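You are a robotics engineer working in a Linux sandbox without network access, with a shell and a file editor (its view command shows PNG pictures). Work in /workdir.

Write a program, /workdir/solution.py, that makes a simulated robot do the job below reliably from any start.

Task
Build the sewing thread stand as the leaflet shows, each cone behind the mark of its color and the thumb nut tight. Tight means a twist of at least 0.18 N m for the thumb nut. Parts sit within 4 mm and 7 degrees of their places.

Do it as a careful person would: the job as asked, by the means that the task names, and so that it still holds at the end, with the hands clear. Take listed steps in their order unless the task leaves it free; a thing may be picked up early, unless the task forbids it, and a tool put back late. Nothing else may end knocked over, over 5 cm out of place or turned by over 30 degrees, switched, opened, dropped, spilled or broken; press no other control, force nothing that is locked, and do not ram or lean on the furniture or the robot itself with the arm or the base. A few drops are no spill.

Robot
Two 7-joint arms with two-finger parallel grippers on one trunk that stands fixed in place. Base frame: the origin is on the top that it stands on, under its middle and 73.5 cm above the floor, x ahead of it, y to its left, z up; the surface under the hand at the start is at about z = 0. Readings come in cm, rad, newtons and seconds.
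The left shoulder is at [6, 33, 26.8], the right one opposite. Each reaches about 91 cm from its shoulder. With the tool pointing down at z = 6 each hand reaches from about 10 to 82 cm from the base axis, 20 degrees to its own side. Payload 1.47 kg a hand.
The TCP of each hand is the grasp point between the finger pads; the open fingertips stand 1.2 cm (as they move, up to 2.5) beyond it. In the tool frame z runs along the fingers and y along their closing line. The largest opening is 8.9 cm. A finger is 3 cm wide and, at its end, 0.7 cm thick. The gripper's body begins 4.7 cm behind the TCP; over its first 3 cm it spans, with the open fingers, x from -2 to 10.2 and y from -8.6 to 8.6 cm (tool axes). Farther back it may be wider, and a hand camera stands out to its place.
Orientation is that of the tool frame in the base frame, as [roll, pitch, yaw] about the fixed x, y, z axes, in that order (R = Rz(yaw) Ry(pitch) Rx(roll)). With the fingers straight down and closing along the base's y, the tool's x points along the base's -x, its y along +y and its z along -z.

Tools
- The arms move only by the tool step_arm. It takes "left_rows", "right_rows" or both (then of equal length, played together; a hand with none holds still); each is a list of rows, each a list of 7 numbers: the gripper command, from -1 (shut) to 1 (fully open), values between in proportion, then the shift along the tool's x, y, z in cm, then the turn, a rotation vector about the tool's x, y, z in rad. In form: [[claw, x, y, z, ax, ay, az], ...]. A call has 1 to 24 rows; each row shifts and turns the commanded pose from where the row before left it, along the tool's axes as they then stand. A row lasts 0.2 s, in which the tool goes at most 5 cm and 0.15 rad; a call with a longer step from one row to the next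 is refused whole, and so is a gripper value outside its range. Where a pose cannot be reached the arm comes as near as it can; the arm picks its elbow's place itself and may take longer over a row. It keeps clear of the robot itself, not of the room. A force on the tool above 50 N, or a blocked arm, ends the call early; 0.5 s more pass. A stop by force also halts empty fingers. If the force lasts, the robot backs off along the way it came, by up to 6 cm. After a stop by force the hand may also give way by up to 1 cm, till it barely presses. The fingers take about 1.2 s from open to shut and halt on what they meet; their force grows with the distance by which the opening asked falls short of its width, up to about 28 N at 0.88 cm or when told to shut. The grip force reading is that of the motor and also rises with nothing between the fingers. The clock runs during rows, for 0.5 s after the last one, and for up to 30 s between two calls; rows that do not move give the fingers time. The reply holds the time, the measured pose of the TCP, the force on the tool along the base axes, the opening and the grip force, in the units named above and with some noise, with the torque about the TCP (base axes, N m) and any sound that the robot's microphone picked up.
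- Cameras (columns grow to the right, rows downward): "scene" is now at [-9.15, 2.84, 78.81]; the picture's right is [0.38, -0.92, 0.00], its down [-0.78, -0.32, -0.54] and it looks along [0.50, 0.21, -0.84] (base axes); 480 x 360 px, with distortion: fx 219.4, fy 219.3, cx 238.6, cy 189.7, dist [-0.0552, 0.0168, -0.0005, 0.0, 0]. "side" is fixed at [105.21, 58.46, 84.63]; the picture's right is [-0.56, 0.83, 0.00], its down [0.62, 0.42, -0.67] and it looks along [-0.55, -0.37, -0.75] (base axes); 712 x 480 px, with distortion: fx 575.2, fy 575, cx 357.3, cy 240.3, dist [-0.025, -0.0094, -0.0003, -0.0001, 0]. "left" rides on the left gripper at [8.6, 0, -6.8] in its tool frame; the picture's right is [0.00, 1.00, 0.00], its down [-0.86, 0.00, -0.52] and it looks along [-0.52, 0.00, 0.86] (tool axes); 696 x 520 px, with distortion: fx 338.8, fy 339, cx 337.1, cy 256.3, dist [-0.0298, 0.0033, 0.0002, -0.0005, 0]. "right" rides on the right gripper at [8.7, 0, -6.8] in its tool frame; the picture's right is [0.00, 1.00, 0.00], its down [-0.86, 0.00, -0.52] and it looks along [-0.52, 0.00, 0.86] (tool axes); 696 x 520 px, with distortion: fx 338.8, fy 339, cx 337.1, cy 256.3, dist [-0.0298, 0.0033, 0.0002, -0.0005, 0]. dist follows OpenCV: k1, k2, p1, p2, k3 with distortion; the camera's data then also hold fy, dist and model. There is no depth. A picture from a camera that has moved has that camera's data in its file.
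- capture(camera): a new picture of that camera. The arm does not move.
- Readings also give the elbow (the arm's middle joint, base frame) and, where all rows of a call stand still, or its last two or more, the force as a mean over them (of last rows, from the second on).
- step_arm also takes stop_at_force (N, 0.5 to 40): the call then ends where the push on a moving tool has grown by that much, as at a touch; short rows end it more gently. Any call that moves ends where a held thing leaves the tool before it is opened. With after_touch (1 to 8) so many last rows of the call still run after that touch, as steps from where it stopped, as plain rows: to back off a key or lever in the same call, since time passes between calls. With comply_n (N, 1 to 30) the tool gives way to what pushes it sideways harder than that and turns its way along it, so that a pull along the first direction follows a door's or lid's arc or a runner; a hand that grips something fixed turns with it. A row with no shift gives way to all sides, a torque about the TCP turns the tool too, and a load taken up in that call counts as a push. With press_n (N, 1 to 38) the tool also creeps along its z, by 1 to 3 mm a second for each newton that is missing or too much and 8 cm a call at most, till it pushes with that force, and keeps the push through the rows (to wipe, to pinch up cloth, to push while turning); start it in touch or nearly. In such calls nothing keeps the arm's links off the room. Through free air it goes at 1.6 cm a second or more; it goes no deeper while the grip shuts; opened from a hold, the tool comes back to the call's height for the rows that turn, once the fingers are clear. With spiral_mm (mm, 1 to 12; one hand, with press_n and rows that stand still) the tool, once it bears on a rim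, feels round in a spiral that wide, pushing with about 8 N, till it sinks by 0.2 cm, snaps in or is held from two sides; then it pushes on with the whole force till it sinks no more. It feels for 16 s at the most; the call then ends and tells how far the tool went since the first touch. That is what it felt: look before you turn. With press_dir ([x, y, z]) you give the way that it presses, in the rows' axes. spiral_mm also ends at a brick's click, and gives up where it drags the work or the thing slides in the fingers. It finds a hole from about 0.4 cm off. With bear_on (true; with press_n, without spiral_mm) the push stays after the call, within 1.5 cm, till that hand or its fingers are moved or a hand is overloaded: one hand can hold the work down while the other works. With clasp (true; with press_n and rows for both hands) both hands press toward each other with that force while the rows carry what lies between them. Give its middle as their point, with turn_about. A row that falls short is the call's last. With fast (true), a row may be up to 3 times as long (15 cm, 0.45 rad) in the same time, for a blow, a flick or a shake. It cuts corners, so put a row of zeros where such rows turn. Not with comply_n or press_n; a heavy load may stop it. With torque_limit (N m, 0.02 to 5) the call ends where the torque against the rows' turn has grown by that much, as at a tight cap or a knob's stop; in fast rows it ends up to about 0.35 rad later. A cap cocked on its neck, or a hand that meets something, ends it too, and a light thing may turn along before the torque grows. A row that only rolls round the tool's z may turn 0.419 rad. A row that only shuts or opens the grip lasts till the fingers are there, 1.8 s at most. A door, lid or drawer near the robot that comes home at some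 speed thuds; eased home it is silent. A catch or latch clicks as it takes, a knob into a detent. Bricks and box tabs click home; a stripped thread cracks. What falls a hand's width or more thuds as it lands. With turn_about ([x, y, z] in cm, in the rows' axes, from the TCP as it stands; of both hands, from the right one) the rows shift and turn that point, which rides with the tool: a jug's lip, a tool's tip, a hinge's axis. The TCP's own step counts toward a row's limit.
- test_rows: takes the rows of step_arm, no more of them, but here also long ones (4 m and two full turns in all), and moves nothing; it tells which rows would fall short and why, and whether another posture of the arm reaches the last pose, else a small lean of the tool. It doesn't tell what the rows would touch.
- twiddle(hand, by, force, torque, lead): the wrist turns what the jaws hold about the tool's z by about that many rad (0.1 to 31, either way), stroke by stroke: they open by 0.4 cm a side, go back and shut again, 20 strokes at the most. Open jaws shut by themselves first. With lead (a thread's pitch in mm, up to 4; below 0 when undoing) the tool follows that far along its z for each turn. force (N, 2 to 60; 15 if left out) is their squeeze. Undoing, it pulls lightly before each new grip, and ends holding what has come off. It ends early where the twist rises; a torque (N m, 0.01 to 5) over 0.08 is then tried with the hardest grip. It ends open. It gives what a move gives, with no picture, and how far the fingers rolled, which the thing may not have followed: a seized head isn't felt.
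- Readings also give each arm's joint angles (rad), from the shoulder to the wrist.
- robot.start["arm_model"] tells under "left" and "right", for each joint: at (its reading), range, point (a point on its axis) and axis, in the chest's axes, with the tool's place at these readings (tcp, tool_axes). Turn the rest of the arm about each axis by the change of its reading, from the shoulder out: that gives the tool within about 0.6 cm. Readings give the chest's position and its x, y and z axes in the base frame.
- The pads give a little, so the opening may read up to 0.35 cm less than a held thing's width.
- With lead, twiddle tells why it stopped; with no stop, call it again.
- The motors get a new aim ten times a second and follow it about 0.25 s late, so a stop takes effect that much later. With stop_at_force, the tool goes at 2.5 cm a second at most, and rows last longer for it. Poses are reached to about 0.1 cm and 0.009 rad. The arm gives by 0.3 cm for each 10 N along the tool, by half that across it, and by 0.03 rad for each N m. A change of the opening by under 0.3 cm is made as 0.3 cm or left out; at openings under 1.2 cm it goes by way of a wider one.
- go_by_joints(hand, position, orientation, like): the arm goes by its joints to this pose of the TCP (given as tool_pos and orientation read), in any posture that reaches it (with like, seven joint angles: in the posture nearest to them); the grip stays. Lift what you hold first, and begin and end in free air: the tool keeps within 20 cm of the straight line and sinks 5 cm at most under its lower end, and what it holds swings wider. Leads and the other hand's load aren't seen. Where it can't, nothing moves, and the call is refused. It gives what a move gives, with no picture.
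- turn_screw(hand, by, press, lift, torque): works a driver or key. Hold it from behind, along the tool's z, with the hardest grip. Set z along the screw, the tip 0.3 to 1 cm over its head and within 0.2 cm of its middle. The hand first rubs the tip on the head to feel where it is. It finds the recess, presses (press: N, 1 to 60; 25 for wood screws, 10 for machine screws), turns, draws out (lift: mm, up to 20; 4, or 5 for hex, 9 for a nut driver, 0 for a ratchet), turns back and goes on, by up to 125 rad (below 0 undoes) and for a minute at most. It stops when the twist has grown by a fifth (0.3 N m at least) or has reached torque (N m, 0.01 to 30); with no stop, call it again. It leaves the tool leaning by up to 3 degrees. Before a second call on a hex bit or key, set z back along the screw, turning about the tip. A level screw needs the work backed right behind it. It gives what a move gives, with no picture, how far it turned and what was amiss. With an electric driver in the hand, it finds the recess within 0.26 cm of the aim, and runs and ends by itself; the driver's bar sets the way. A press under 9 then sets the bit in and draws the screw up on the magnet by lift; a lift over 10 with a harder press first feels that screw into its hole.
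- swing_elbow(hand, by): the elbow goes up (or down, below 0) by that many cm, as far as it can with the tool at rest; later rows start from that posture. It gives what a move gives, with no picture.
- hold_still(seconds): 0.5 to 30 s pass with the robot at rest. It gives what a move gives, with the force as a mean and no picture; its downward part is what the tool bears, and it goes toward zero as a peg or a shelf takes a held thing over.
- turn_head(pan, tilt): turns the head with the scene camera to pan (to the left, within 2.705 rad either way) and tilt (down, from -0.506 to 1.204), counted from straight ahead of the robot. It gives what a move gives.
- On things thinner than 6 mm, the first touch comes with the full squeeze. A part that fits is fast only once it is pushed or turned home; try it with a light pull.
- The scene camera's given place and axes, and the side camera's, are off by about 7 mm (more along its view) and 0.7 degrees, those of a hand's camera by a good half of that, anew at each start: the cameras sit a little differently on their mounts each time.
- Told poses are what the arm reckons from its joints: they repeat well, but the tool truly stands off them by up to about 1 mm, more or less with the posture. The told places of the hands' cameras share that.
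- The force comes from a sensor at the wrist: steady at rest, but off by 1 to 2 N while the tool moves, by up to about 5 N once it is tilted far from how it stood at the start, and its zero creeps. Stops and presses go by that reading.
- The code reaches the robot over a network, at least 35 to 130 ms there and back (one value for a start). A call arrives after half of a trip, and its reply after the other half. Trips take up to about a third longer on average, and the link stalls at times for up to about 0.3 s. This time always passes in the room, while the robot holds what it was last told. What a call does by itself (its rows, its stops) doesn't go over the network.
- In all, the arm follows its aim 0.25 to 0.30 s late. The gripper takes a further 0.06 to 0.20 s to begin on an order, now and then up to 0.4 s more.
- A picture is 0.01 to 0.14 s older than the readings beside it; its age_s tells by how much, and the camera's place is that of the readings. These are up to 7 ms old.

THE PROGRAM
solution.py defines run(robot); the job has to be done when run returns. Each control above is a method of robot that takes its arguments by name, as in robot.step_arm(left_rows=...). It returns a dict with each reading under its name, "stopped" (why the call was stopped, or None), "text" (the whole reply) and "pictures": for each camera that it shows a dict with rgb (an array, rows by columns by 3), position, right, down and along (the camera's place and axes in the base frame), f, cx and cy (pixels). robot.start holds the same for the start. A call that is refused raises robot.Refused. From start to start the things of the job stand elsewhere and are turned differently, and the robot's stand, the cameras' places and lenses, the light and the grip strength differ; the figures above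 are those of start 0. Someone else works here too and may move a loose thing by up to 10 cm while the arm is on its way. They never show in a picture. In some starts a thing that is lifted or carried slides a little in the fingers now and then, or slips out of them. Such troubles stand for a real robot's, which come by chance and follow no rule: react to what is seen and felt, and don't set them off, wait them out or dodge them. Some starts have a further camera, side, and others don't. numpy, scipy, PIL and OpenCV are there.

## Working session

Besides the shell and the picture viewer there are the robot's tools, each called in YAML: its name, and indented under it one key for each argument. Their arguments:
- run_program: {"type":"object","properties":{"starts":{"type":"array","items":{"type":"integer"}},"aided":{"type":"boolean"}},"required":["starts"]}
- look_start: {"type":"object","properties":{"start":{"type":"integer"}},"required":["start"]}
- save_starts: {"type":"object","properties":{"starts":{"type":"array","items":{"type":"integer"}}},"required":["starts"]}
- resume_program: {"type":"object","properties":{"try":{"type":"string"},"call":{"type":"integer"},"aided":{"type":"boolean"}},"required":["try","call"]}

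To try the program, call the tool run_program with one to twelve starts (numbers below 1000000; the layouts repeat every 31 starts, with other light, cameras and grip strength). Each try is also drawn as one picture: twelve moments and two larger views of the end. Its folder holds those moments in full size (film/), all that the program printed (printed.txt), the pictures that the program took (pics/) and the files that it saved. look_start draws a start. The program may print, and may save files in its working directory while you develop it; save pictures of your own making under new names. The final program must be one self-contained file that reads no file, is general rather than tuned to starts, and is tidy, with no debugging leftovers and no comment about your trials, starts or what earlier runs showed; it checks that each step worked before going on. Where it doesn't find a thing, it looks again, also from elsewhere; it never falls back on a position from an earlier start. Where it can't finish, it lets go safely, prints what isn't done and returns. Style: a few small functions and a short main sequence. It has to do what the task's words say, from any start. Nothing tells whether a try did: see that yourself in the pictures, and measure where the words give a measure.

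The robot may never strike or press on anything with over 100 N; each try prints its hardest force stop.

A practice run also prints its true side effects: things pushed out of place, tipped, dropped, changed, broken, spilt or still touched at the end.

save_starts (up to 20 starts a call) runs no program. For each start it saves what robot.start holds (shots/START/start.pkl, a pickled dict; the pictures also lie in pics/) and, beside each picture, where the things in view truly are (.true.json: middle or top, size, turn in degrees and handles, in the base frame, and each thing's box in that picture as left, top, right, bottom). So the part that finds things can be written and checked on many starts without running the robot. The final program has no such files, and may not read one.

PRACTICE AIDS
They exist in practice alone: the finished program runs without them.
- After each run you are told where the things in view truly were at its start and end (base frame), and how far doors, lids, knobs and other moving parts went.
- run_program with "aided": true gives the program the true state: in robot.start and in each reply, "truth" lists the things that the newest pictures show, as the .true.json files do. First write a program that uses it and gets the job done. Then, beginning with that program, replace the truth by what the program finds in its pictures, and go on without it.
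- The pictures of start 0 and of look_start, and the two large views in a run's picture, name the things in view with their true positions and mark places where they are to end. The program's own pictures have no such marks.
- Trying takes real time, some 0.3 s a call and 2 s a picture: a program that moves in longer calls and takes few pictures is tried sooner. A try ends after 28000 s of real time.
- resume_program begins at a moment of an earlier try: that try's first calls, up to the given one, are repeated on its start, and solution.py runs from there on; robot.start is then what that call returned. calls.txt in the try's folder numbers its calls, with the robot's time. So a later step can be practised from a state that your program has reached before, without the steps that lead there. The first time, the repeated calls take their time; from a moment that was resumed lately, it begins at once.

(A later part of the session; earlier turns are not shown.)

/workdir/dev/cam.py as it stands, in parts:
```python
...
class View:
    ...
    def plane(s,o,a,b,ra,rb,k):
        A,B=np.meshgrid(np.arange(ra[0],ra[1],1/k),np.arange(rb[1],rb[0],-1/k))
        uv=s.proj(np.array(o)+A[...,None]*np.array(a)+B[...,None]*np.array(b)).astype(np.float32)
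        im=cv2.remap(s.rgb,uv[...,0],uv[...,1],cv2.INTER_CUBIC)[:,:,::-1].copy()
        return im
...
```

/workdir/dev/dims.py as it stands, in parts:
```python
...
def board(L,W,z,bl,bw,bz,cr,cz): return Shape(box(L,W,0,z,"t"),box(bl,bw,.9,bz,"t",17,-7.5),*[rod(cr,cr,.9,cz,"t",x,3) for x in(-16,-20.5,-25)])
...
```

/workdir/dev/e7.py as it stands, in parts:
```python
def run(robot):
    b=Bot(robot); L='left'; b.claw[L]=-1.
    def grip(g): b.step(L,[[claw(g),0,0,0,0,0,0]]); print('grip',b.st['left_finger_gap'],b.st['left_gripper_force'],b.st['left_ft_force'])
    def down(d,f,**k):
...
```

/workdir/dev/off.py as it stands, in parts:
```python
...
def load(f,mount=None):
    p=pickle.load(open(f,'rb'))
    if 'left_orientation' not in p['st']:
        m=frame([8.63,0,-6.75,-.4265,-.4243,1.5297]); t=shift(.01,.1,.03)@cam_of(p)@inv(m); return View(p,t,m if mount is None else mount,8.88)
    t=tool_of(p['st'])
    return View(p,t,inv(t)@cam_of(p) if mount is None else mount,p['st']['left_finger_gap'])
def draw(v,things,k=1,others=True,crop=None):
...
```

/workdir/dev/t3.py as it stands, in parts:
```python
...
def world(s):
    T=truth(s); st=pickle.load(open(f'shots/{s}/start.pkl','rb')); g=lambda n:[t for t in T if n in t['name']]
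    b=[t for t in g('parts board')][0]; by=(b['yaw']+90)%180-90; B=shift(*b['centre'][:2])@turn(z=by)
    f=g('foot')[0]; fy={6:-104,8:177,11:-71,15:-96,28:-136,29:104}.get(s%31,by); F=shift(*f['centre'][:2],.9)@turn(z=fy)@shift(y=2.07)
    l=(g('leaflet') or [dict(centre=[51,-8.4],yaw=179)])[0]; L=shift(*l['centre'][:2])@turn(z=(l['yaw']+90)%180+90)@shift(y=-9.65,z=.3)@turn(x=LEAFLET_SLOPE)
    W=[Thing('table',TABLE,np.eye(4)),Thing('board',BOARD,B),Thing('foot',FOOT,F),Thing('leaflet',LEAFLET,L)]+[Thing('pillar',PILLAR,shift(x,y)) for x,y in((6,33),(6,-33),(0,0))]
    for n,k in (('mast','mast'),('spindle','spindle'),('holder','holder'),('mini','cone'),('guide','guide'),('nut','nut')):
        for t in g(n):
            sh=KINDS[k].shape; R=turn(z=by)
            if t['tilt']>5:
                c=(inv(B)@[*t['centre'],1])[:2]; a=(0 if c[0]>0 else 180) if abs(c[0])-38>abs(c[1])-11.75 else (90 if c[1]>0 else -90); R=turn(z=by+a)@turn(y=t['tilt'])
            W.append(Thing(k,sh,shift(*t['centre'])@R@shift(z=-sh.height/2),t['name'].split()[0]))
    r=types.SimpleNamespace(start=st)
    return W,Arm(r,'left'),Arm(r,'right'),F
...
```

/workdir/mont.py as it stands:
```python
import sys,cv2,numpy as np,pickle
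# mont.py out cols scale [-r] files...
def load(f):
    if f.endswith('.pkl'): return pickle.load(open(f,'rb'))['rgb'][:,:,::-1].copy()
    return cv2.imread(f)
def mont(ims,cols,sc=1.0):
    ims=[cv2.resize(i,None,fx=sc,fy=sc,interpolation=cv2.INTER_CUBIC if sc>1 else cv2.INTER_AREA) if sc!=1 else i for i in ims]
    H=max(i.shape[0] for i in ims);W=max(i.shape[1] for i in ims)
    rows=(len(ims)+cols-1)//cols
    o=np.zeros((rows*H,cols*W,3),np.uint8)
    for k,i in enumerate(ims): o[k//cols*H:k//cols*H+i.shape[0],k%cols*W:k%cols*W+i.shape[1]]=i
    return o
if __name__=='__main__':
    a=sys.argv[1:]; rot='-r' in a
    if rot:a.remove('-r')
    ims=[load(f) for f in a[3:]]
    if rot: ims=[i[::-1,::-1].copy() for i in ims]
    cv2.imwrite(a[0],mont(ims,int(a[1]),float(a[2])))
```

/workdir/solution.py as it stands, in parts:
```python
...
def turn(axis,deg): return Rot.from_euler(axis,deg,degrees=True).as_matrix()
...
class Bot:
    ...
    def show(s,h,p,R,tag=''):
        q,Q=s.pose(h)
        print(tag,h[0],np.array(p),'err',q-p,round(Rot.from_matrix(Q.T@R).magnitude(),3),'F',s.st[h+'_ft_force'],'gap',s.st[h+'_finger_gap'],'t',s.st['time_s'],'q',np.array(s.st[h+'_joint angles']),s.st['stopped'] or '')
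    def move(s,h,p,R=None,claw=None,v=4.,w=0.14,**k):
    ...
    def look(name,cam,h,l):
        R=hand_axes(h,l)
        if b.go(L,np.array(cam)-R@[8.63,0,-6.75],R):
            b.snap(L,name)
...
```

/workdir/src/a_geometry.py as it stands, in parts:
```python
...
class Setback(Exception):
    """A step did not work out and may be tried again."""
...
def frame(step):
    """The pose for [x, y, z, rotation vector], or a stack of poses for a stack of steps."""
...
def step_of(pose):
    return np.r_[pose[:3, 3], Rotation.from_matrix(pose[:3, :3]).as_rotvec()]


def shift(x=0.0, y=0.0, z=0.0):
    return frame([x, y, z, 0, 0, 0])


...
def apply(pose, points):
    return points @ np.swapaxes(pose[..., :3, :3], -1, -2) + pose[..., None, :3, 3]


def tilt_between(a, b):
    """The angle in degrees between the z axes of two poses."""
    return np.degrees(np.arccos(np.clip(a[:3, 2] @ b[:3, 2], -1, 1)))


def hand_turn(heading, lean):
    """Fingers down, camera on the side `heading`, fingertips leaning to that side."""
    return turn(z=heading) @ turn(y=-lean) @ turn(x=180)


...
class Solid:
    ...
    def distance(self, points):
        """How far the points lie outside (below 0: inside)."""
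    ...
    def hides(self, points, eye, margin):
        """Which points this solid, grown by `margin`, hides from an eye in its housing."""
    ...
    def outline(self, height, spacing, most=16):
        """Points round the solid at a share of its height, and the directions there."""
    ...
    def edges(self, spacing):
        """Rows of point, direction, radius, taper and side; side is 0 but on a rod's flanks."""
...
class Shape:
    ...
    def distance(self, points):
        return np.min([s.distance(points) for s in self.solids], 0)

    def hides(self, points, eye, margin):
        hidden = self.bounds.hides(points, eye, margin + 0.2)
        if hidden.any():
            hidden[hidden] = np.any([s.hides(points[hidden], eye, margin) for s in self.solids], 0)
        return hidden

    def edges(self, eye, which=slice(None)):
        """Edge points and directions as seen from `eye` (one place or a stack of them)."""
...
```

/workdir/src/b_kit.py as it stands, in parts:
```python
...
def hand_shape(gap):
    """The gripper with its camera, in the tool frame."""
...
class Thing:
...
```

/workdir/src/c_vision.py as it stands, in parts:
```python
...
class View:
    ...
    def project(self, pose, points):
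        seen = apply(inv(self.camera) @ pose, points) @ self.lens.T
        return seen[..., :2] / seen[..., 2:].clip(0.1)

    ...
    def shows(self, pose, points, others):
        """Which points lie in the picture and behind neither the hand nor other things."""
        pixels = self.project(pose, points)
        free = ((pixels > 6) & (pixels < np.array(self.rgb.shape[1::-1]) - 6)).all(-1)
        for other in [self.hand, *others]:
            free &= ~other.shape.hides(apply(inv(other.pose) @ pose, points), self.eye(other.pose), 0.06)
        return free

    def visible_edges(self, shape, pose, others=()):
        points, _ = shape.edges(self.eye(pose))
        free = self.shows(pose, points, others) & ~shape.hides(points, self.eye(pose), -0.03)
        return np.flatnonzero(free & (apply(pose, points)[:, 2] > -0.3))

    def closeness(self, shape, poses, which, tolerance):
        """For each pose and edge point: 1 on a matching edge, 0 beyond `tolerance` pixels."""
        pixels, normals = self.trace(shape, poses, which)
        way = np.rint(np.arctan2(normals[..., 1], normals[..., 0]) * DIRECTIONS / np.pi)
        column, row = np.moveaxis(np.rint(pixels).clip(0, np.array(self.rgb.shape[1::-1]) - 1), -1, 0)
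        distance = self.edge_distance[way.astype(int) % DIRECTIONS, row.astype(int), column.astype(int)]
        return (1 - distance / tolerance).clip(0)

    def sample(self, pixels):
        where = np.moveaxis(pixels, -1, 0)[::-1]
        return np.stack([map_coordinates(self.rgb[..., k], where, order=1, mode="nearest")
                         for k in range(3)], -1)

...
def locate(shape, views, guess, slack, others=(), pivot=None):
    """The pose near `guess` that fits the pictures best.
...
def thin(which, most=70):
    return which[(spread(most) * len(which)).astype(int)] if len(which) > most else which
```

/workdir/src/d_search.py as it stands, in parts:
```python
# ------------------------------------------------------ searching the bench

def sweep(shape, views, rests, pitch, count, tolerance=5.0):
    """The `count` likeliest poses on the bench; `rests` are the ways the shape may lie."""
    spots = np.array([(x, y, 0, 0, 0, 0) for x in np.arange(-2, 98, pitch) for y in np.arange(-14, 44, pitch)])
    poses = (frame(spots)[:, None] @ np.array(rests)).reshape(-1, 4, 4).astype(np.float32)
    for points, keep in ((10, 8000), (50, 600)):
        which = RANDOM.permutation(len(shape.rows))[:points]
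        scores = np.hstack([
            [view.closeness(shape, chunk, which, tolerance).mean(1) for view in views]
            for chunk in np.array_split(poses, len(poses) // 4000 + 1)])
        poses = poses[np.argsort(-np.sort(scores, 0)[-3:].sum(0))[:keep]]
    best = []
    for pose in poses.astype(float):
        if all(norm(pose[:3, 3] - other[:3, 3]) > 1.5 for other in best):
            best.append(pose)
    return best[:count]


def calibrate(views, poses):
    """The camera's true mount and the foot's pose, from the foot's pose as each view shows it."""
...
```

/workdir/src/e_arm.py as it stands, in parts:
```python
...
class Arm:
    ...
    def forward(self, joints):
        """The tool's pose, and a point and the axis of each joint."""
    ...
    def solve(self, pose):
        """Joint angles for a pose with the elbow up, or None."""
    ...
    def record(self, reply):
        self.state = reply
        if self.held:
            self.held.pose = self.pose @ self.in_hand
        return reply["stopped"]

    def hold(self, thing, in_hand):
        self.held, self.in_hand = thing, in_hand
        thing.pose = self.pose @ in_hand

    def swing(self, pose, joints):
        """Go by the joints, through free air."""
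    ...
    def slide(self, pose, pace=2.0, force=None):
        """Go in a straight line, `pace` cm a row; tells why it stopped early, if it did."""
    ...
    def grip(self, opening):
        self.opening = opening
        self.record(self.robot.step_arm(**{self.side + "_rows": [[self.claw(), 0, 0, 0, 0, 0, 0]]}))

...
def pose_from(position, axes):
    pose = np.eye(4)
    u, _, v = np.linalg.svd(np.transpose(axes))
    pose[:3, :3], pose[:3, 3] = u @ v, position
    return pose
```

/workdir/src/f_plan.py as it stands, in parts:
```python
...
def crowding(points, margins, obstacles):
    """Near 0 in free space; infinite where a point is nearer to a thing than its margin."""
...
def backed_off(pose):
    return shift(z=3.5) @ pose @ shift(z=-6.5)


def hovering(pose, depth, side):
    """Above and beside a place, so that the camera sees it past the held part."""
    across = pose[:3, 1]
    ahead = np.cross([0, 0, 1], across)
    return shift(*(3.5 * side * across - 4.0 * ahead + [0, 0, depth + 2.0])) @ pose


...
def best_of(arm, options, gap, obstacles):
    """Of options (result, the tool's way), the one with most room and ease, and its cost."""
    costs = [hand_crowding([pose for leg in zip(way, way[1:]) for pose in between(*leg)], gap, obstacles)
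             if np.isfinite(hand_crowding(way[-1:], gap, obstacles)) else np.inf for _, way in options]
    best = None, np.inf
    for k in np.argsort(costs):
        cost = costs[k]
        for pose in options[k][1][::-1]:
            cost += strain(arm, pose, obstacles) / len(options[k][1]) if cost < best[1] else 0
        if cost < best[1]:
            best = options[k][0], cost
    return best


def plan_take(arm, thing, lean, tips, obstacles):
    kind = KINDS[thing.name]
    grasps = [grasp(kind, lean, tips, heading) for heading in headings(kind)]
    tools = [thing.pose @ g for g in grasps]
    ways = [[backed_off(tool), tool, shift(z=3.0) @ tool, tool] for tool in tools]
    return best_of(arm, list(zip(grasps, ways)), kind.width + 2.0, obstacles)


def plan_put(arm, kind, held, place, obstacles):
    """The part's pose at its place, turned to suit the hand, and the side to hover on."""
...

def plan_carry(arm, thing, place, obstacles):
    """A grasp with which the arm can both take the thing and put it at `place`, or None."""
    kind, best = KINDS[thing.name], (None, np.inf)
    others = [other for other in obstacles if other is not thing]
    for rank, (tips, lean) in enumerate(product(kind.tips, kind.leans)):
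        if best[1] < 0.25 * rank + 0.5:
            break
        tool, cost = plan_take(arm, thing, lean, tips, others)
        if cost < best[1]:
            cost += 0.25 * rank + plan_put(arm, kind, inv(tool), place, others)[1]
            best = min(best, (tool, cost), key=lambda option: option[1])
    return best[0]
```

```bash
cd /workdir; df -h . | tail -1; cat >> src/f_plan.py <<'E'
def way_is_clear(arm, start, end, obstacles):
    """Whether hand, load and arm pass everything when the joints go from `start` to `end`."""
    skin = hand_shape(round(arm.gap, 1)).skin[::2]
    if arm.held:
        skin = np.vstack([skin, apply(arm.in_hand, arm.held.shape.skin)])
    for joints in np.linspace(start, end, 4 + int(12 * np.abs(end - start).max()))[1:]:
        links = arm.links(joints)
        points = np.vstack([apply(arm.forward(joints)[0], skin), links])
        if np.isinf(crowding(points, np.r_[np.full(len(skin), 0.4), np.full(len(links), 5.5)], obstacles)):
            return False
    return True


def raised(arm, pose, height):
    """Poses over `pose` with hand and load above `height`, ever nearer to mid reach."""
    lowest = apply(pose, hand_shape(FULL_GAP).skin)[:, 2].min()
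    if arm.held:
        lowest = min(lowest, apply(pose @ arm.in_hand, arm.held.shape.skin)[:, 2].min())
    outward = (pose[:3, 3] - arm.points[0])[:2]
    inward = outward / norm(outward) * np.sign(45 - norm(outward))
    return [shift(*pull * inward, max(0, height - lowest)) @ pose for pull in (0, 6, 12, 18)]


def plan_route(arm, goal, obstacles):
    """Stops (pose, joints) that lead up, over everything and down to `goal`."""
    def over(pose, joints, height):
        for high in raised(arm, pose, height):
            high_joints = arm.solve(high)
            if high_joints is not None and way_is_clear(arm, joints, high_joints, obstacles):
                return high, high_joints
        return None

    last = goal, arm.solve(goal)
    for height in (21, 27, 33) if last[1] is not None else ():
        first, second = over(arm.pose, arm.joints, height), over(*last, height)
        if first and second and way_is_clear(arm, first[1], second[1], obstacles):
            return [first, second, last]
    raise Setback("no clear way for the arm")


def travel(arm, goal, obstacles):
    for pose, joints in plan_route(arm, goal, [thing for thing in obstacles if thing is not arm.held]):
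        if norm(step_of(inv(arm.pose) @ pose) * [1, 1, 1, 20, 20, 20]) > 0.5:
            arm.swing(pose, joints)


E
sed -i 's/# ------------------------------------------------------ searching the bench/# ---------------------------------------------------------- finding things/' src/d_search.py
cat >> src/d_search.py <<'E'
def standing(heights=(0, BOARD_TOP), yaws=(0,)):
    return [shift(z=z) @ turn(z=yaw) for z in heights for yaw in yaws]


def lying(radius, slope=90):
    return [shift(z=z + radius) @ turn(z=yaw) @ turn(y=slope)
            for z in (0, BOARD_TOP) for yaw in range(0, 360, 8)]


@dataclass
class Search:
    """How a kind of thing is looked for."""
    shape: Shape
    rests: list    # how it may stand
    fallen: list   # how it may lie
    pitch: float   # of the grid of places
    slack: tuple   # how far a place on that grid may be off
    least: float   # support that a match needs


ASKEW = [shift(z=0.7) @ turn(z=yaw) @ turn(x=19) for yaw in range(0, 360, 45)]
SEARCHES = {
    "leaflet": Search(LEAFLET, [shift(z=0.5) @ turn(z=yaw) @ turn(x=LEAFLET_SLOPE) for yaw in range(132, 229, 4)],
                      [], 1.5, (1, 1, 0.5, 0.02, 0.04, 0.04), 0.55),
    "board": Search(BOARD, standing([0], range(0, 360, 3)), [], 2.0, (1.2, 1.2, 0.1, 0.002, 0.002, 0.03), 0.35),
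    "foot": Search(FOOT, standing([BOARD_TOP], range(0, 360, 6)), [], 1.2, (0.7, 0.7, 0.5, 0.02, 0.02, 0.06), 0.55),
    "cone": Search(CONE, standing() + ASKEW, lying(2.1, 94), 0.7, (0.4, 0.4, 0.3, 0.1, 0.1, 0), 0.62),
    "guide": Search(GUIDE, standing([2.1], range(0, 180, 5)), standing(yaws=range(0, 180, 5)),
                    0.9, (0.6, 0.4, 0.4, 0.03, 0.02, 0.05), 0.55),
    "mast": Search(MAST, standing([BOARD_TOP], range(0, 180, 15)), [], 0.6, (0.3, 0.3, 0.2, 0.02, 0.02, 0.1), 0.45),
    "holder": Search(HOLDER, standing() + ASKEW, lying(2.0, 113), 0.6, (0.4, 0.4, 0.4, 0.15, 0.15, 0), 0.58),
    "nut": Search(NUT, standing(), lying(1.4), 0.5, (0.3, 0.3, 0.3, 0.06, 0.06, 0), 0.7),
    "spindle": Search(SPINDLE, standing([BOARD_TOP]), lying(0.4), 0.35, (0.2, 0.2, 0.1, 0.02, 0.02, 0), 0.42)}


def middle(thing):
    return (thing.pose @ shift(z=thing.shape.height / 2))[:3, 3]


def is_taken(point, things):
    return any(other.shape.distance(apply(inv(other.pose), point[None]))[0] < 0.1 for other in things)


def find(name, count, views, known, guesses=()):
    """Up to `count` things of one name, apart from those already known."""
    search, found = SEARCHES[name], []
    for rests in filter(None, (search.rests, search.fallen)):
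        rated = []
        for pose in [*guesses, *sweep(search.shape, views, rests, search.pitch)]:
            thing = Thing(name, search.shape, pose)
            if len(rated) < 2 * count + 3 + len(guesses) and not is_taken(middle(thing), known + found):
                thing.pose = locate(thing.shape, views, pose, search.slack, known + found)
                rated.append((support(thing.shape, thing.pose, views, known + found), thing))
        for quality, thing in sorted(rated, key=lambda pair: -pair[0]):
            if len(found) < count and quality > search.least and not is_taken(middle(thing), known + found):
                found.append(thing)
        if len(found) == count:
            break
    return found


HUES = {"red": 3.0, "yellow": 48.0, "blue": 222.0}


def name_colours(samples):
    """A different colour name for each set of RGB samples."""
    def mismatch(rgb, colour):
        hue = cv2.cvtColor(np.median(rgb, 0).astype(np.float32)[None, None], cv2.COLOR_RGB2HSV)[0, 0, 0]
        return abs((hue - HUES[colour] + 180) % 360 - 180)

    return min(permutations(HUES, len(samples)), key=lambda names: sum(map(mismatch, samples, names)))


def colours_at(views, pose, points, others=()):
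    return np.vstack([view.sample(view.project(pose, points)[view.shows(pose, points, others)]) for view in views])


E
python - <<'E'
s=open('/workdir/src/d_search.py').read()
s=s.replace('''def sweep(shape, views, rests, pitch, count, tolerance=5.0):
    """The `count` likeliest poses on the bench; `rests` are the ways the shape may lie."""''','''def sweep(shape, views, rests, pitch):
    """The likeliest poses on the bench, the best first; `rests` are the ways the shape may lie."""''')
s=s.replace("view.closeness(shape, chunk, which, tolerance)","view.closeness(shape, chunk, which, 1.5 + 6 * pitch)")
s=s.replace("return best[:count]","return best")
s=s.replace("for points, keep in ((10, 8000), (50, 600)):","for points, keep in ((12, 20000), (50, 1500)):")
open('/workdir/src/d_search.py','w').write(s)
E
cat > src/g_job.py <<'E'
# ---------------------------------------------------------------- the bench

# The camera's places for a survey: x, y, z, and the hand's heading and lean.
SURVEY = [(50, 17, 40, 90, 18), (28, 20, 39, 80, 15), (22, 15, 38, 0, 18), (26, 17, 37, -80, 20),
          (50, 18, 36, -90, 35), (72, 17, 37, -70, 25), (76, 12, 37, 0, 24), (73, 19, 37, 60, 20),
          (50, 15, 37, 0, 25)]
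COUNTS = {"cone": 3, "guide": 1, "mast": 1, "holder": 3, "nut": 1, "spindle": 3}


class Bench:
    """What is known of the things on the bench."""

    def __init__(self, robot):
        self.arm, self.other_arm = Arm(robot, "left"), Arm(robot, "right")
        bases = [self.arm.points[0], self.other_arm.points[0], np.zeros(3)]
        self.fixed = [Thing("table", TABLE, np.eye(4))] + [Thing("pillar", PILLAR, shift(*p[:2])) for p in bases]
        self.leaflet = self.board = self.foot = None
        self.loose, self.fitted, self.marks = [], {}, ()

    @property
    def things(self):
        found = [self.leaflet, self.board, self.foot, *self.fitted.values(), *self.loose]
        return self.fixed + [thing for thing in found if thing]

    def around(self, thing):
        return [other for other in self.things if other is not thing]

    def move_foot(self, pose):
        for thing in self.fitted.values():
            thing.pose = pose @ inv(self.foot.pose) @ thing.pose
        self.foot.pose = pose


def park(arm):
    """Lift an idle arm and draw it back to its own side."""
    high = shift(z=max(0, 40 - arm.pose[2, 3])) @ arm.pose
    aside = high.copy()
    aside[:3, 3] = 30, arm.points[0, 1], 42
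    for pose in (high, aside):
        if arm.slide(pose, pace=4.0):
            raise Setback(f"the {arm.side} arm could not be parked")


def views_from(bench, poses):
    views = []
    for pose in poses:
        try:
            travel(bench.arm, pose, bench.things)
        except Setback:
            continue
        views.append(bench.arm.look())
    if not views:
        raise Setback("no place to look from")
    return views


def survey(bench):
    """Look the bench over, from slightly other places each time, and list what is on it."""
    arm = bench.arm
    if not arm.held:
        arm.grip(FULL_GAP)
    places = SURVEY + RANDOM.uniform(-1, 1, (len(SURVEY), 5)) * [2, 2, 1, 10, 3]
    views = views_from(bench, [shift(x, y, z) @ hand_turn(heading, lean) @ shift(*-arm.mount[:3, 3])
                               for x, y, z, heading, lean in places])
    if not bench.foot:
        calibrate_on_foot(bench, views, first_sight_of_foot(views))
    list_things(bench, views)
    return views


def first_sight_of_foot(views):
    """The foot's pose from single views, which need not yet agree."""
    for view in views:
        for foot in find("foot", 1, [view], []):
            if len(view.visible_edges(FOOT, foot.pose)) > 0.7 * len(FOOT.rows):
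                return foot.pose
    raise Setback("the foot was not found")


def calibrate_on_foot(bench, views, guess):
    """Correct the camera's mount so that all views agree on the foot."""
    sights = [(view, locate(FOOT, [view], guess, (0.7, 0.7, 0.7, 0.02, 0.02, 0.02))) for view in views
              if len(view.visible_edges(FOOT, guess)) > 0.5 * len(FOOT.rows)]
    sights = [(view, pose) for view, pose in sights if support(FOOT, pose, [view]) > 0.55]
    if len(sights) < 3:
        raise Setback("the foot was seen too seldom")
    mount, pose = calibrate(*zip(*sights))
    for view in views:
        view.mount = mount
    if np.mean([support(FOOT, pose, [view]) > 0.5 for view, _ in sights]) < 0.7:
        raise Setback("the views of the foot do not agree")
    bench.arm.mount, bench.foot = mount, Thing("foot", FOOT, pose)


def list_things(bench, views):
    for name in ("leaflet", "board"):
        found = find(name, 1, views, [])
        if not found and not getattr(bench, name):
            raise Setback(f"the {name} was not found")
        setattr(bench, name, found[0] if found else getattr(bench, name))
    if not follow_foot(bench, views):
        for foot in find("foot", 1, views, [bench.leaflet]):
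            bench.move_foot(foot.pose)
    before, bench.loose = bench.loose, [bench.arm.held] if bench.arm.held else []
    for name, count in COUNTS.items():
        count -= sum(thing.name == name for thing in bench.things)
        guesses = [thing.pose for thing in before if thing.name == name]
        bench.loose += find(name, count, views, bench.things, guesses) if count else []
    cones = [thing for thing in bench.things if thing.name == "cone" and thing is not bench.arm.held]
    thread = np.vstack([rod(1.5, 1.3, 2.0, 5.0).outline(height, 0.4)[0] for height in (0, 0.5, 1)])
    samples = [colours_at(views, cone.pose, thread, bench.around(cone)) for cone in cones]
    for cone, colour in zip(cones, name_colours(samples)):
        cone.colour = colour


def follow_foot(bench, views):
    """Correct the foot's pose, if it is still about where it was."""
    others = bench.around(bench.foot)
    pose = locate(FOOT, views, bench.foot.pose, (0.25, 0.25, 0.04, 0.002, 0.002, 0.015), others)
    found = support(FOOT, pose, views, others) > 0.5
    if found:
        bench.move_foot(pose)
    return found


def get_ready(bench):
    """Survey the bench, calibrate the camera from close by and read the marks."""
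    park(bench.other_arm)
    bench.foot = None
    views = survey(bench)
    centre = bench.foot.pose @ [0, -1.5, PLATE_TOP, 1]
    aims = [shift(*centre[:3]) @ hand_turn(heading, lean) @ shift(z=-2) for heading, lean in
            ((100, -5), (70, 45), (0, -5), (-10, 50), (-100, -5), (-70, 45))]
    back = (bench.arm.mount @ shift(z=21))[:3, 3]
    views += views_from(bench, [aim @ shift(*-back) for aim in aims])
    calibrate_on_foot(bench, views, bench.foot.pose)
    for thing in bench.loose:
        slack = np.array(SEARCHES[thing.name].slack) / 2
        thing.pose = locate(thing.shape, views, thing.pose, slack, bench.around(thing))
    spots = [np.array([[x + dx, MARK_Y, PLATE_TOP] for dx in (-0.7, 0, 0.7)]) for x in BOSSES]
    bench.marks = name_colours([colours_at(views, bench.foot.pose, points) for points in spots])


# ------------------------------------------------------ taking and putting

def sight(bench, view, thing, slack, pivot=None):
    """Correct a thing's pose from a close view; tells whether it is there."""
    others = bench.around(thing)
    pose = locate(thing.shape, [view], thing.pose, slack, others, pivot)
    found = support(thing.shape, pose, [view], others) > 0.7 * SEARCHES[thing.name].least
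    if found:
        thing.pose = pose
    return found


def facing(pose, like):
    """A round thing's pose, turned about its own axis to face as `like` does."""
    x, y, _ = pose[:3, :3].T @ like[:3, 0]
    return pose @ turn(z=np.degrees(np.arctan2(y, x)))


def reach_for(bench, arm, thing, grasp_pose):
    """Bring the open fingers round a thing, looking at it before and on arrival."""
    kind = KINDS[thing.name]
    yaw = 0 if kind.round else 0.02
    travel(arm, backed_off(thing.pose @ grasp_pose), bench.things)
    arm.grip(kind.width + 2.0)
    if not sight(bench, arm.look(), thing, (0.25, 0.25, 0.06, 0.015, 0.015, yaw)):
        raise Setback(f"the {thing.name} is no longer where it was")
    goal = thing.pose @ grasp_pose
    if arm.slide(goal, pace=0.5, force=8) or norm((arm.pose - goal)[:3, 3]) > 0.35:
        raise Setback(f"the hand did not get to the {thing.name}")
    if not sight(bench, arm.look(), thing, (0.12, 0.12, 0.05, 0.01, 0.01, yaw)):
        raise Setback(f"the {thing.name} is not between the fingers")


def take(bench, arm, thing, grasp_pose):
    kind = KINDS[thing.name]
    reach_for(bench, arm, thing, grasp_pose)
    arm.grip(0)
    if abs(arm.gap - kind.width) > 0.45:
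        raise Setback(f"the fingers did not close on the {thing.name}")
    arm.hold(thing, between_pads(inv(arm.pose) @ thing.pose, inv(grasp_pose)))
    if arm.slide(shift(z=3.8) @ arm.pose, pace=0.6, force=15):
        raise Setback(f"the {thing.name} did not come up")


def between_pads(seen, planned):
    """Flat pads keep of a part's offset from the planned grasp only what lies in their plane."""
    return frame(step_of(seen @ inv(planned)) * [1, 0, 1, 0, 1, 0]) @ planned


def still_held(arm):
    return arm.held is not None and arm.gap > KINDS[arm.held.name].width - 0.6


def check_grip(bench, arm, view):
    """Measure how the part now sits in the fingers."""
    thing = arm.held
    pads = arm.pose @ shift(z=1.2)
    if not still_held(arm):
        raise Setback(f"the {thing.name} slipped out")
    if not (sight(bench, view, thing, (0.04, 0.02, 0.04, 0.004, 0.008, 0.004), pads)
            or sight(bench, view, thing, (0.5, 0.03, 0.6, 0.01, 0.15, 0.01), pads)):
        raise Setback(f"the {thing.name} is not seen in the hand")
    arm.hold(thing, inv(arm.pose) @ thing.pose)


def centre_on(arm, pose):
    """Bring the held part to a pose, its underside as exactly as the arm can."""
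    if arm.slide(pose @ inv(arm.in_hand), pace=0.5, force=6):
        raise Setback(f"the {arm.held.name} bumped into something")
    for _ in range(4):
        error = (pose - arm.held.pose)[:3, 3]
        if norm(error[:2]) < 0.035:
            break
        arm.slide(shift(*error[:2]) @ arm.pose)


def lower_to(arm, pose, pace, force):
    """Lower the held part till it touches; tells how far it stays above `pose`."""
    way = (pose - arm.held.pose)[:3, 3]
    arm.slide(shift(*way - [0, 0, 0.35]) @ arm.pose, pace, force)
    if not still_held(arm):
        raise Setback(f"the {arm.held.name} slipped out")
    return (arm.held.pose - pose)[2, 3]


HOPS = [np.eye(4)] + [turn(z=2.0 * (k % 3 - 1)) @ shift(r * np.sin(a), r * np.cos(a)) for r, n in ((0.13, 6), (0.26, 12))
                      for k, a in enumerate(np.arange(n) * 2 * np.pi * (n // 2 + 1) / n)]


def seat(arm, entry, place):
    """Thread the held part in at `entry` and lower it to `place`; hop about while it lands on a rim."""
    depth = (entry - place)[2, 3]
    inside = entry @ shift(z=-min(depth, 0.6))
    centre_on(arm, entry @ shift(z=1.0))
    for hop in HOPS:
        centre_on(arm, entry @ hop @ shift(z=0.35))
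        if lower_to(arm, inside @ hop, 0.12, 4) < 0.2:
            break
        arm.slide(shift(z=0.5) @ arm.pose)
    else:
        raise Setback(f"the {arm.held.name} did not go in")
    for hop in HOPS[:9] if depth > 0.6 else ():
        if lower_to(arm, place @ hop, 0.25, 6) < 0.22:
            return
        arm.slide(shift(z=0.35) @ arm.pose)
        centre_on(arm, place @ hop @ shift(z=(arm.held.pose - place)[2, 3]))
    if depth > 0.6:
        raise Setback(f"the {arm.held.name} did not go down")


def let_go(arm):
    """Open the fingers and draw the hand back."""
    opening = min(FULL_GAP, max(arm.gap, KINDS[arm.held.name].width if arm.held else 0) + 1.4)
    arm.held = None
    arm.grip(opening)
    if arm.slide(backed_off(arm.pose), pace=0.5, force=10):
        raise Setback("the hand caught on something")


# -------------------------------------------------------------------- steps

@dataclass(frozen=True)
class Step:
    """A part of the stand and its place on the foot."""
    name: str
    x: float
    y: float
    z: float
    onto: str = ""    # the part that it is threaded onto
    colour: str = ""

    def __str__(self):
        return f"{self.colour} {self.name}".strip()


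def leaflet_steps(marks):
    """The parts in the leaflet's order; of three alike, the middle one first."""
    row = [(BOSSES[k], marks[k]) for k in (1, 0, 2)]
    return [Step("mast", 0, SOCKET_Y, PLATE_TOP),
            *[Step("spindle", x, 0, PLATE_TOP) for x, _ in row],
            *[Step("holder", x, 0, BOSS_TOP, "spindle") for x, _ in row],
            *[Step("cone", x, 0, BOSS_TOP + 0.5, "spindle", colour) for x, colour in row],
            Step("guide", 0, SOCKET_Y, PLATE_TOP + SADDLE_FLOOR, "mast"),
            Step("nut", 0, SOCKET_Y, PLATE_TOP + STUD_TOP - 0.5, "mast")]


def post_of(bench, step):
    """The spindle or mast that a part is threaded onto, if any."""
    return bench.fitted.get(Step(step.onto, step.x, step.y, PLATE_TOP))


def place_of(bench, step, above=0.0):
    """The part's pose at its place, or on its way there; posts stand loose and may lean."""
    post = post_of(bench, step)
    if not post:
        return bench.foot.pose @ shift(step.x, step.y, step.z + above)
    on_post = post.pose @ shift(z=step.z - PLATE_TOP + above)
    if post.name == "mast":
        return on_post
    return pose_from(on_post[:3, 3], bench.foot.pose[:3, :3].T)


def choose(bench, step):
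    """A loose part for this step and a grasp for it; what stands in the way is set aside first."""
    parts = [thing for thing in bench.loose if (thing.name, thing.colour) == (step.name, step.colour)]
    parts.sort(key=lambda thing: norm((thing.pose - bench.foot.pose)[:3, 3]))
    if not parts:
        raise Setback(f"no {step} was found")
    for part in parts:
        grasp_pose = plan_carry(bench.arm, part, place_of(bench, step), bench.things)
        if grasp_pose is not None:
            return part, grasp_pose
    make_room(bench, parts[0], place_of(bench, step))
    raise Setback(f"the {step} was out of reach")


def make_room(bench, part, place):
    """Set aside a neighbour that is in the hand's way, or else the part itself."""
    movable = [thing for thing in bench.loose if thing.name in ("cone", "holder", "nut") and thing is not part]
    for neighbour in sorted(movable, key=lambda thing: norm((thing.pose - part.pose)[:3, 3]))[:2]:
        if plan_carry(bench.arm, part, place, bench.around(neighbour)) is not None:
            return set_aside(bench, bench.arm, neighbour, part)
    return set_aside(bench, bench.arm, part, part)


def free_spots(bench, thing, away_from):
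    """Places on the board for a thing, the roomiest first."""
    spots = [bench.board.pose @ shift(x, y, BOARD_TOP) for x in range(-30, 31, 3) for y in range(-8, 9, 2)]
    points = np.array([spot[:3, 3] for spot in spots]) + [0, 0, 0.7]
    others = [other for other in bench.around(thing) if other.name != "table"]
    lifted = {"board": np.array([0, 0, 9.0])}
    room = np.min([other.shape.distance(apply(inv(other.pose), points + lifted.get(other.name, 0)))
                   for other in others], 0)
    merit = room.clip(None, 8) + 0.1 * norm(points - away_from.pose[:3, 3], axis=1).clip(None, 20)
    return [spots[k] for k in np.argsort(-merit) if room[k] > 3.5]


def set_aside(bench, arm, thing, away_from):
    for spot in free_spots(bench, thing, away_from)[:5]:
        grasp_pose = plan_carry(arm, thing, spot, bench.things)
        if grasp_pose is not None:
            take(bench, arm, thing, grasp_pose)
            return set_down(bench, arm, spot)
    raise Setback(f"the {thing.name} cannot be reached")


def hover_by(bench, arm, place):
    """Carry the held part to beside a place and look at both; gives the turn to put it in."""
    thing, kind = arm.held, KINDS[arm.held.name]
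    plan, _ = plan_put(arm, kind, arm.in_hand, place, bench.around(thing))
    if plan is None:
        raise Setback(f"no way to put the {thing.name} down")
    heading, side = plan
    travel(arm, hovering(place @ turn(z=heading) @ inv(arm.in_hand), kind.depth, side), bench.things)
    view = arm.look()
    check_grip(bench, arm, view)
    return view, turn(z=heading)


def set_down(bench, arm, spot):
    _, heading = hover_by(bench, arm, spot)
    centre_on(arm, spot @ heading @ shift(z=1.5))
    if lower_to(arm, spot, 0.2, 4) > 0.4:
        raise Setback(f"the {arm.held.name} met something on its way down")
    let_go(arm)


def put_on(bench, step):
    """Fit the held part to the stand and see that it sits in its place."""
    arm, thing, post = bench.arm, bench.arm.held, post_of(bench, step)
    view, heading = hover_by(bench, arm, place_of(bench, step))
    if not follow_foot(bench, [view]):
        raise Setback("the foot is no longer where it was")
    if post and not sight(bench, view, post, post_slack(post)):
        raise Setback(f"the {post.name} is not seen on the stand")
    seat(arm, place_of(bench, step, KINDS[step.name].depth) @ heading, place_of(bench, step) @ heading)
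    let_go(arm)
    view = arm.look()
    if not (sight(bench, view, thing, (0.1, 0.1, 0.1, 0.04, 0.04, 0.03)) and is_seated(bench, step, thing)):
        raise Setback(f"the {step} does not sit in its place")
    bench.loose.remove(thing)
    bench.fitted[step] = thing


def post_slack(post):
    return 0.04, 0.04, 0.01, 0.025, 0.025, 0.05 * (post.name == "mast")


def is_seated(bench, step, thing):
    place = place_of(bench, step)
    return norm((thing.pose - place)[:3, 3]) < 0.35 and tilt_between(thing.pose, place) < 6


def fit(bench, step):
    if not bench.arm.held:
        take(bench, bench.arm, *choose(bench, step))
    put_on(bench, step)


def tighten(bench, step):
    """Turn the thumb nut down till it is tight on the guide arm."""
    arm, nut, kind = bench.arm, bench.fitted[step], KINDS["nut"]
    grasp_pose, _ = plan_take(arm, nut, 0, kind.tips[0], bench.around(nut))
    if grasp_pose is None:
        raise Setback("the thumb nut cannot be reached from above")
    reach_for(bench, arm, nut, grasp_pose)
    for _ in range(4):
        arm.record(arm.robot.twiddle(hand=arm.side, by=31, lead=THREAD_PITCH, torque=TIGHT))
        if "rose to the torque" in arm.state["text"]:
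            break
    else:
        raise Setback("the thumb nut does not get tight")
    let_go(arm)
    sight(bench, arm.look(), nut, (0.15, 0.15, 0.6, 0.02, 0.02, 0))


THREAD_PITCH, TIGHT = 1.25, 0.25


def recover(bench):
    """After a setback: get the hand clear and look everything over again."""
    arm = bench.arm
    if still_held(arm):
        arm.slide(shift(z=KINDS[arm.held.name].depth + 1.0) @ arm.pose, pace=0.5, force=15)
    elif arm.pose[2, 3] < 24:
        let_go(arm)
    arm.held = arm.held if still_held(arm) else None
    if bench.marks:
        survey(bench)


def attempt(bench, action, *arguments, tries=5):
    """Do an action, starting it afresh after each setback; tells whether it worked."""
    for count in range(tries):
        try:
            if count:
                recover(bench)
            action(bench, *arguments)
            return True
        except Setback as setback:
            print(f"Setback: {setback}.")
    return False


def run(robot):
    bench = Bench(robot)
    if not attempt(bench, get_ready):
        print("Not done: nothing is built, as the parts were not found.")
        return
    steps = leaflet_steps(bench.marks)
    for step in steps:
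        if not attempt(bench, fit, step):
            print("Not done:", step)
            return
    attempt(bench, tighten, steps[-1])
    park(bench.arm)
E
cat > src/z_debug.py <<'E'


# ======== debug layer (dev builds only)
import pickle as _pk, time as _tm, builtins as _bi, traceback as _tb, re as _re
np.set_printoptions(precision=2, suppress=True, linewidth=200)
_log = open("log.txt", "w"); _S = {"n": 0, "truth": [], "calls": 0, "bench": None, "short": []}
def _p(*a):
    b = _S["bench"]; _bi.print("[%d %.0fs]" % (_S["calls"], b.arm.state["time_s"] if b else 0), *a, file=_log, flush=True)
def print(*a):
    _p("PRINT", *a); _bi.print("[%d]" % _S["calls"], *a)
class _Rob:
    def __init__(s, r): s.r = r; s.start = r.start; s.Refused = r.Refused
    def __getattr__(s, k):
        def f(**kw):
            _S["calls"] += 1
            o = getattr(s.r, k)(**kw)
            if "truth" in o and k == "capture": _S["truth"] = o["truth"]
            ex = [l for l in o["text"].split("\n") if not _re.match(r"(time_s|left_|right_|chest|head|left joints|right joints)", l) and l.strip() and k != "capture" and not l.startswith("truth")]
            if o.get("stopped") or k == "twiddle" or any("sound" in l or "heard" in l for l in ex): _p("   ", k, "F", o.get("left_ft_force"), "gap", o.get("left_finger_gap"), "|".join(ex)[:400])
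            return o
        return f
def _true(t):
    key = {"cone": "mini", "board": "parts board"}.get(t.name, t.name); c = middle(t)
    if t.name == "foot": c = (t.pose @ shift(0, -2.07, 1.8))[:3, 3]
    T = [x for x in _S["truth"] if key in x["name"]]
    if not T: return ""
    x = min(T, key=lambda x: norm(c - x["centre"])); return "err(mm) %s tilt %.1f/%s" % (((c - x["centre"]) * 10).round(1), tilt_between(t.pose, np.eye(4)), x["tilt"])
_look = Arm.look
def _l(self):
    cap = {}
    global View
    V0 = View
    def V(p, *a): cap["p"] = p; return V0(p, *a)
    View = V
    try: v = _look(self)
    finally: View = V0
    _S["n"] += 1; v.n = _S["n"]; p = dict(cap["p"]); p["rgb"] = cv2.imencode(".png", p["rgb"])[1]
    b = _S["bench"]
    _pk.dump(dict(p=p, tool=v.tool, mount=v.mount, gap=self.gap, truth=_S["truth"], held=self.held and b.things.index(self.held), things=[(t.name, t.pose, t.colour) for t in b.things]), open("v%03d.pkl" % v.n, "wb"))
    return v
Arm.look = _l
def _wrap(name, after=None, before=None):
    f = globals()[name]
    def g(*a, **k):
        if before: before(*a, **k)
        t0 = _tm.process_time(); r = f(*a, **k)
        if after: after(r, *a, **k)
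        if _tm.process_time() - t0 > 15 and name in ("find", "plan_carry"): _p("slow", name, _tm.process_time() - t0)
        return r
    globals()[name] = g
_sup = support
def support(*a, **k):
    _S["sup"] = _sup(*a, **k); return _S["sup"]
def _b(bench, view, thing, *a): _S["was"] = thing.pose
_wrap("sight", lambda r, bench, view, thing, *a: _p("  sight v%d" % view.n, thing.name, r, "sup %.2f" % _S["sup"], "moved", step_of(inv(_S["was"]) @ thing.pose) * [10, 10, 10, 57, 57, 57], _true(thing)), _b)
_wrap("follow_foot", lambda r, bench, views: _p("  foot v%d" % views[0].n, r, "sup %.2f" % _S["sup"], "moved", step_of(inv(_S["was"]) @ bench.foot.pose) * [10, 10, 10, 57, 57, 57], _true(bench.foot)), lambda bench, views: _S.update(was=bench.foot.pose))
_wrap("find", lambda r, name, count, views, known, *a: _p("  find", name, count, [(t.pose[:3, 3].round(1).tolist(), round(tilt_between(t.pose, np.eye(4))), round(_sup(t.shape, t.pose, views, known), 2)) for t in r]))
_wrap("calibrate_on_foot", lambda r, bench, views, g: _p("  calib", step_of(bench.arm.mount).round(3).tolist(), _true(bench.foot), np.array([_sup(FOOT, bench.foot.pose, [v]) for v in views])))
_wrap("lower_to", lambda r, arm, *a: _p("  lower %.2f" % r, "F", arm.state[arm.side + "_ft_force"], "gap", arm.gap))
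_wrap("centre_on", lambda r, arm, pose: _p("  centre", (pose - arm.held.pose)[:3, 3] * 10))
_wrap("take", lambda r, bench, arm, *a: _p("  taken gap", arm.gap), lambda bench, arm, t, g: _p("TAKE", arm.side, t.name, t.colour, t.pose[:3, 3], "lean %.0f head %.0f" % (np.degrees(np.arcsin(g[2, 0])), np.degrees(np.arctan2(*(t.pose @ g)[[1, 0], 0])))))
_wrap("put_on", None, lambda bench, step: _p("PUT", step, step.x))
_sw = Arm.swing
def _s(self, pose, joints):
    try: _sw(self, pose, joints)
    except Setback as e: _p("   swing failed", pose[:3, 3], joints, e); raise
    e = step_of(inv(self.pose) @ pose)
    if norm(e[:3]) > .3 or np.abs(self.joints - joints).max() > .25: _p("   swing off", e, self.joints - joints)
Arm.swing = _s
_B = Bench.__init__
def _bi_(self, robot): _B(self, robot); _S["bench"] = self
Bench.__init__ = _bi_
_run = run
def run(robot):
    try: _run(_Rob(robot))
    except Exception: _p(_tb.format_exc()); _bi.print(_tb.format_exc()[-600:])
    _p("END cpu %.0f" % _tm.process_time())
E
cat > build.sh <<'E'
#!/bin/sh
cd /workdir
if [ "$1" = final ]; then cat src/[a-y]_*.py > solution.py; else cat src/[a-z]_*.py > solution.py; fi
python -c "import ast;ast.parse(open('solution.py').read())" && wc -l solution.py
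E
chmod +x build.sh; ./build.sh; sed -i 's/\[a-f\]_/[a-y]_/' dev/off.py
cat > dev/t2.py <<'E'
exec(open('/workdir/dev/off.py').read())
import types
for d in [f'runs/011_start{s}' for s in sys.argv[1].split(',')]:
    T=pickle.load(open(d+'/truth.pkl','rb')); t0=time.time()
    V=[load(d+'/v%d.pkl'%i) for i in range(7)]
    for v in V: v.mount=V[0].mount
    b=Bench(types.SimpleNamespace(start=pickle.load(open('shots/'+d[14:]+'/start.pkl','rb'))))
    calibrate_on_foot(b,V,first_sight_of_foot(V)); list_things(b,V); o=''
    for t in b.things[4:]:
        tt=[x for x in T if {'cone':'mini','board':'parts board'}.get(t.name,t.name) in x['name'] and t.colour in x['name']]
        e=min([norm((middle(t)-x['centre'])[:2]) for x in tt] or [0]); o+=' %s%.2f%s'%(t.name[0],support(t.shape,t.pose,V,b.around(t)),'' if e<.3 or t.name in('foot','leaflet') else '(%.1f)'%e)
    print(d[9:],len(b.loose),o,'%.0fs'%(time.time()-t0),flush=True)
E
export OMP_NUM_THREADS=1 OPENBLAS_NUM_THREADS=1; python dev/t2.py 0,1,3,4,6,11 > /tmp/o1 & python dev/t2.py 15,22,24,26,28,30 > /tmp/o2; wait; cat /tmp/o1 /tmp/o2
```

```text
/dev/vda        252G  2.1G   80G   3% /
1336 solution.py
start0 12  l0.87 b0.69 f0.95 c0.97 c0.95 c0.91 g0.98 m0.74 h0.98 h0.93 h0.89 n0.96 s0.72 s0.71 s0.49(12.4) 43s
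start1 12  l0.97 b0.64 f0.92 c0.95 c0.90 c0.82 g0.97 m0.74 h0.88 h0.81 h0.80 n0.95 s0.65 s0.62 s0.59 45s
start3 12  l1.00 b0.65 f0.94 c0.96 c0.89 c0.89 g0.98 m0.70 h0.94 h0.91 h0.90 n0.92 s0.73 s0.62 s0.55 45s
start4 12  l0.94 b0.61 f0.94 c0.98 c0.93 c0.75 g0.98 m0.61 h0.89 h0.89 h0.88 n0.98 s0.75 s0.70 s0.66 44s
start6 12  l0.96 b0.73 f0.96 c0.96 c0.93 c0.93 g0.99 m0.78 h0.97 h0.92 h0.87 n0.95 s0.77 s0.72 s0.71 43s
start11 10  l0.91 b0.74 f0.95 c0.96 c0.91 c0.92 m0.72 h0.94 h0.93 n0.97 s0.70 s0.70 s0.67 80s
start15 12  l0.97 b0.68 f0.91 c0.94 c0.86 c0.88 g0.99 m0.67 h0.93 h0.91 h0.88 n0.96 s0.66 s0.65 s0.60 43s
start22 12  l0.92 b0.70 f0.94 c0.95 c0.91 c0.82 g0.98 m0.52 h0.87 h0.83 h0.77 n0.97 s0.74 s0.66 s0.62 45s
start24 10  l0.90 b0.61 f0.89 c0.89 c0.84 c0.86 m0.67 h0.87 h0.82 n0.96 s0.63 s0.64 s0.58 85sTraceback (most recent call last):
  File "/workdir/dev/t2.py", line 8, in <module>
    calibrate_on_foot(b,V,first_sight_of_foot(V)); list_things(b,V); o=''
                                                   ~~~~~~~~~~~^^^^^
  File "<string>", line 899, in list_things
Setback: the leaflet was not found
```

```bash
cd /workdir; cat > dev/t4.py <<'E'
exec(open('/workdir/dev/off.py').read())
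import types
cal=pickle.load(open('dev/cal.pkl','rb'))
for d in [f'runs/011_start{s}' for s in sys.argv[1].split(',')]:
    T=pickle.load(open(d+'/truth.pkl','rb')); t0=time.time()
    V=[load(d+'/v%d.pkl'%i) for i in range(7)]
    for v in V: v.mount=V[0].mount
    b=Bench(types.SimpleNamespace(start=pickle.load(open('shots/'+d[14:]+'/start.pkl','rb'))))
    calibrate_on_foot(b,V,cal[d][1]); o=''; known=b.things
    for name,S in SEARCHES.items():
        t0=time.time(); C=sweep(S.shape,V,S.rests,S.pitch,known if name not in('board','foot') else []); o+=' '+name+'(%.0fs)'%(time.time()-t0)
        for x in [x for x in T if {'cone':'mini','board':'parts board'}.get(name,name) in x['name']]:
            mid={'foot':shift(y=-2.07),'leaflet':turn(x=-60.4)@shift(y=9.6)}.get(name,shift(z=S.shape.height/2))
            r=[i for i,c in enumerate(C) if norm((c@mid)[:2,3]-x['centre'][:2])<(3 if name in('leaflet','board') else 1.2)]
            o+=' %s'%(r[0] if r else '-')
            if r and name!='board': known=known+[Thing(name,S.shape,C[r[0]])]
    print(d[9:],o,flush=True)
E
python - <<'E'
s=open('/workdir/src/d_search.py').read()
a=s.index('def sweep'); b=s.index('def calibrate')
s=s[:a]+'''def sweep(shape, views, rests, pitch, known):
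    """The likeliest poses among the known things, the best first; `rests` are the ways it may lie."""
    spots = np.array([(x, y, 0, 0, 0, 0) for x in np.arange(-2, 98, pitch) for y in np.arange(-14, 44, pitch)])
    spots = spots[~is_taken(spots[:, :3] + [0, 0, 1.5], known)]
    poses = (frame(spots)[:, None] @ np.array(rests)).reshape(-1, 4, 4)
    from_above = shape.edges(np.array([3.0, 3.0, 30.0]))[0]
    usual = np.flatnonzero(~shape.hides(from_above, np.array([3.0, 3.0, 30.0]), -0.03))
    for count, keep in ((17, 20000), (60, 4000)):
        scores = np.hstack([
            [view.closeness(shape, chunk, thin(usual, count), 1.5 + 6 * pitch).mean(1) for view in views]
            for chunk in np.array_split(poses, len(poses) // 2000 + 1)])
        poses = poses[np.argsort(-np.sort(scores, 0)[-3:].sum(0))[:keep]]
    best = []
    while len(poses) and len(best) < 30:
        best.append(poses[0])
        poses = poses[norm((poses - poses[0])[:, :3, 3], axis=1) > 2.0]
    return best


'''+s[b:]
s=s.replace('''def is_taken(point, things):
    return any(other.shape.distance(apply(inv(other.pose), point[None]))[0] < 0.1 for other in things)
''','''def is_taken(points, things):
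    """Which points lie within one of the things."""
    inside = [other.shape.distance(apply(inv(other.pose), np.atleast_2d(points))) < 0.1 for other in things]
    return np.any(inside + [np.zeros(len(np.atleast_2d(points)), bool)], 0)
''')
s=s.replace("sweep(search.shape, views, rests, search.pitch)","sweep(search.shape, views, rests, search.pitch, known + found)")
open('/workdir/src/d_search.py','w').write(s)
E
export OMP_NUM_THREADS=1 OPENBLAS_NUM_THREADS=1; python dev/t4.py 0,1,3,4,6,11 > /tmp/o1 & python dev/t4.py 15,22,24,26,28,30 > /tmp/o2; wait; cat /tmp/o1 /tmp/o2
```

```text
start0  leaflet(3s) 1 board(5s) 0 foot(7s) 0 cone(4s) 1 2 0 guide(6s) 0 mast(5s) 0 holder(4s) 1 0 2 nut(2s) 0 spindle(2s) 3 0 1
start1  leaflet(3s) 0 board(6s) 0 foot(7s) 0 cone(4s) 1 3 0 guide(6s) 1 mast(5s) 0 holder(4s) 1 0 3 nut(2s) 0 spindle(2s) 4 1 0
start3  leaflet(3s) 1 board(5s) 0 foot(7s) 0 cone(4s) 1 2 0 guide(6s) 0 mast(5s) 0 holder(4s) 1 0 6 nut(2s) 0 spindle(2s) 0 2 1
start4  leaflet(3s) 0 board(6s) 0 foot(7s) 0 cone(4s) 1 6 0 guide(6s) 0 mast(5s) 0 holder(5s) 1 0 2 nut(2s) 0 spindle(2s) 2 3 0
start6  leaflet(3s) 0 board(5s) 0 foot(7s) 0 cone(4s) 1 2 0 guide(6s) 0 mast(5s) 0 holder(4s) 2 0 1 nut(2s) 0 spindle(2s) 2 1 0
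start11  leaflet(3s) 9 board(5s) 0 foot(7s) 0 cone(4s) 1 3 0 guide(6s) 0 mast(5s) 0 holder(4s) 0 2 1 nut(2s) 0 spindle(2s) 1 2 0
start15  leaflet(3s) 0 board(6s) 0 foot(7s) 0 cone(4s) 0 3 1 guide(6s) 0 mast(5s) 0 holder(5s) 2 1 0 nut(2s) 0 spindle(2s) 2 1 0
start22  leaflet(3s) 0 board(5s) 0 foot(7s) 0 cone(4s) 1 2 0 guide(6s) 0 mast(5s) 0 holder(4s) 0 1 2 nut(2s) 0 spindle(2s) 0 1 3
start24  leaflet(3s) 8 board(5s) 0 foot(7s) 0 cone(4s) 1 2 0 guide(6s) 0 mast(5s) 0 holder(4s) 1 0 2 nut(2s) 0 spindle(2s) 1 2 0
start26  leaflet(3s) 17 board(5s) 0 foot(7s) 0 cone(4s) 0 2 1 guide(6s) 0 mast(5s) 0 holder(4s) 0 2 1 nut(2s) 0 spindle(2s) 1 2 0
start28  leaflet(3s) 0 board(6s) 0 foot(7s) 0 cone(4s) 1 2 0 guide(6s) 0 mast(5s) 0 holder(4s) 1 0 6 nut(2s) 0 spindle(2s) 2 1 0
start30  leaflet(3s) 0 board(5s) 0 foot(7s) 0 cone(4s) 1 2 0 guide(7s) 0 mast(5s) 0 holder(4s) 0 2 1 nut(2s) 0 spindle(2s) 0 2 1
```

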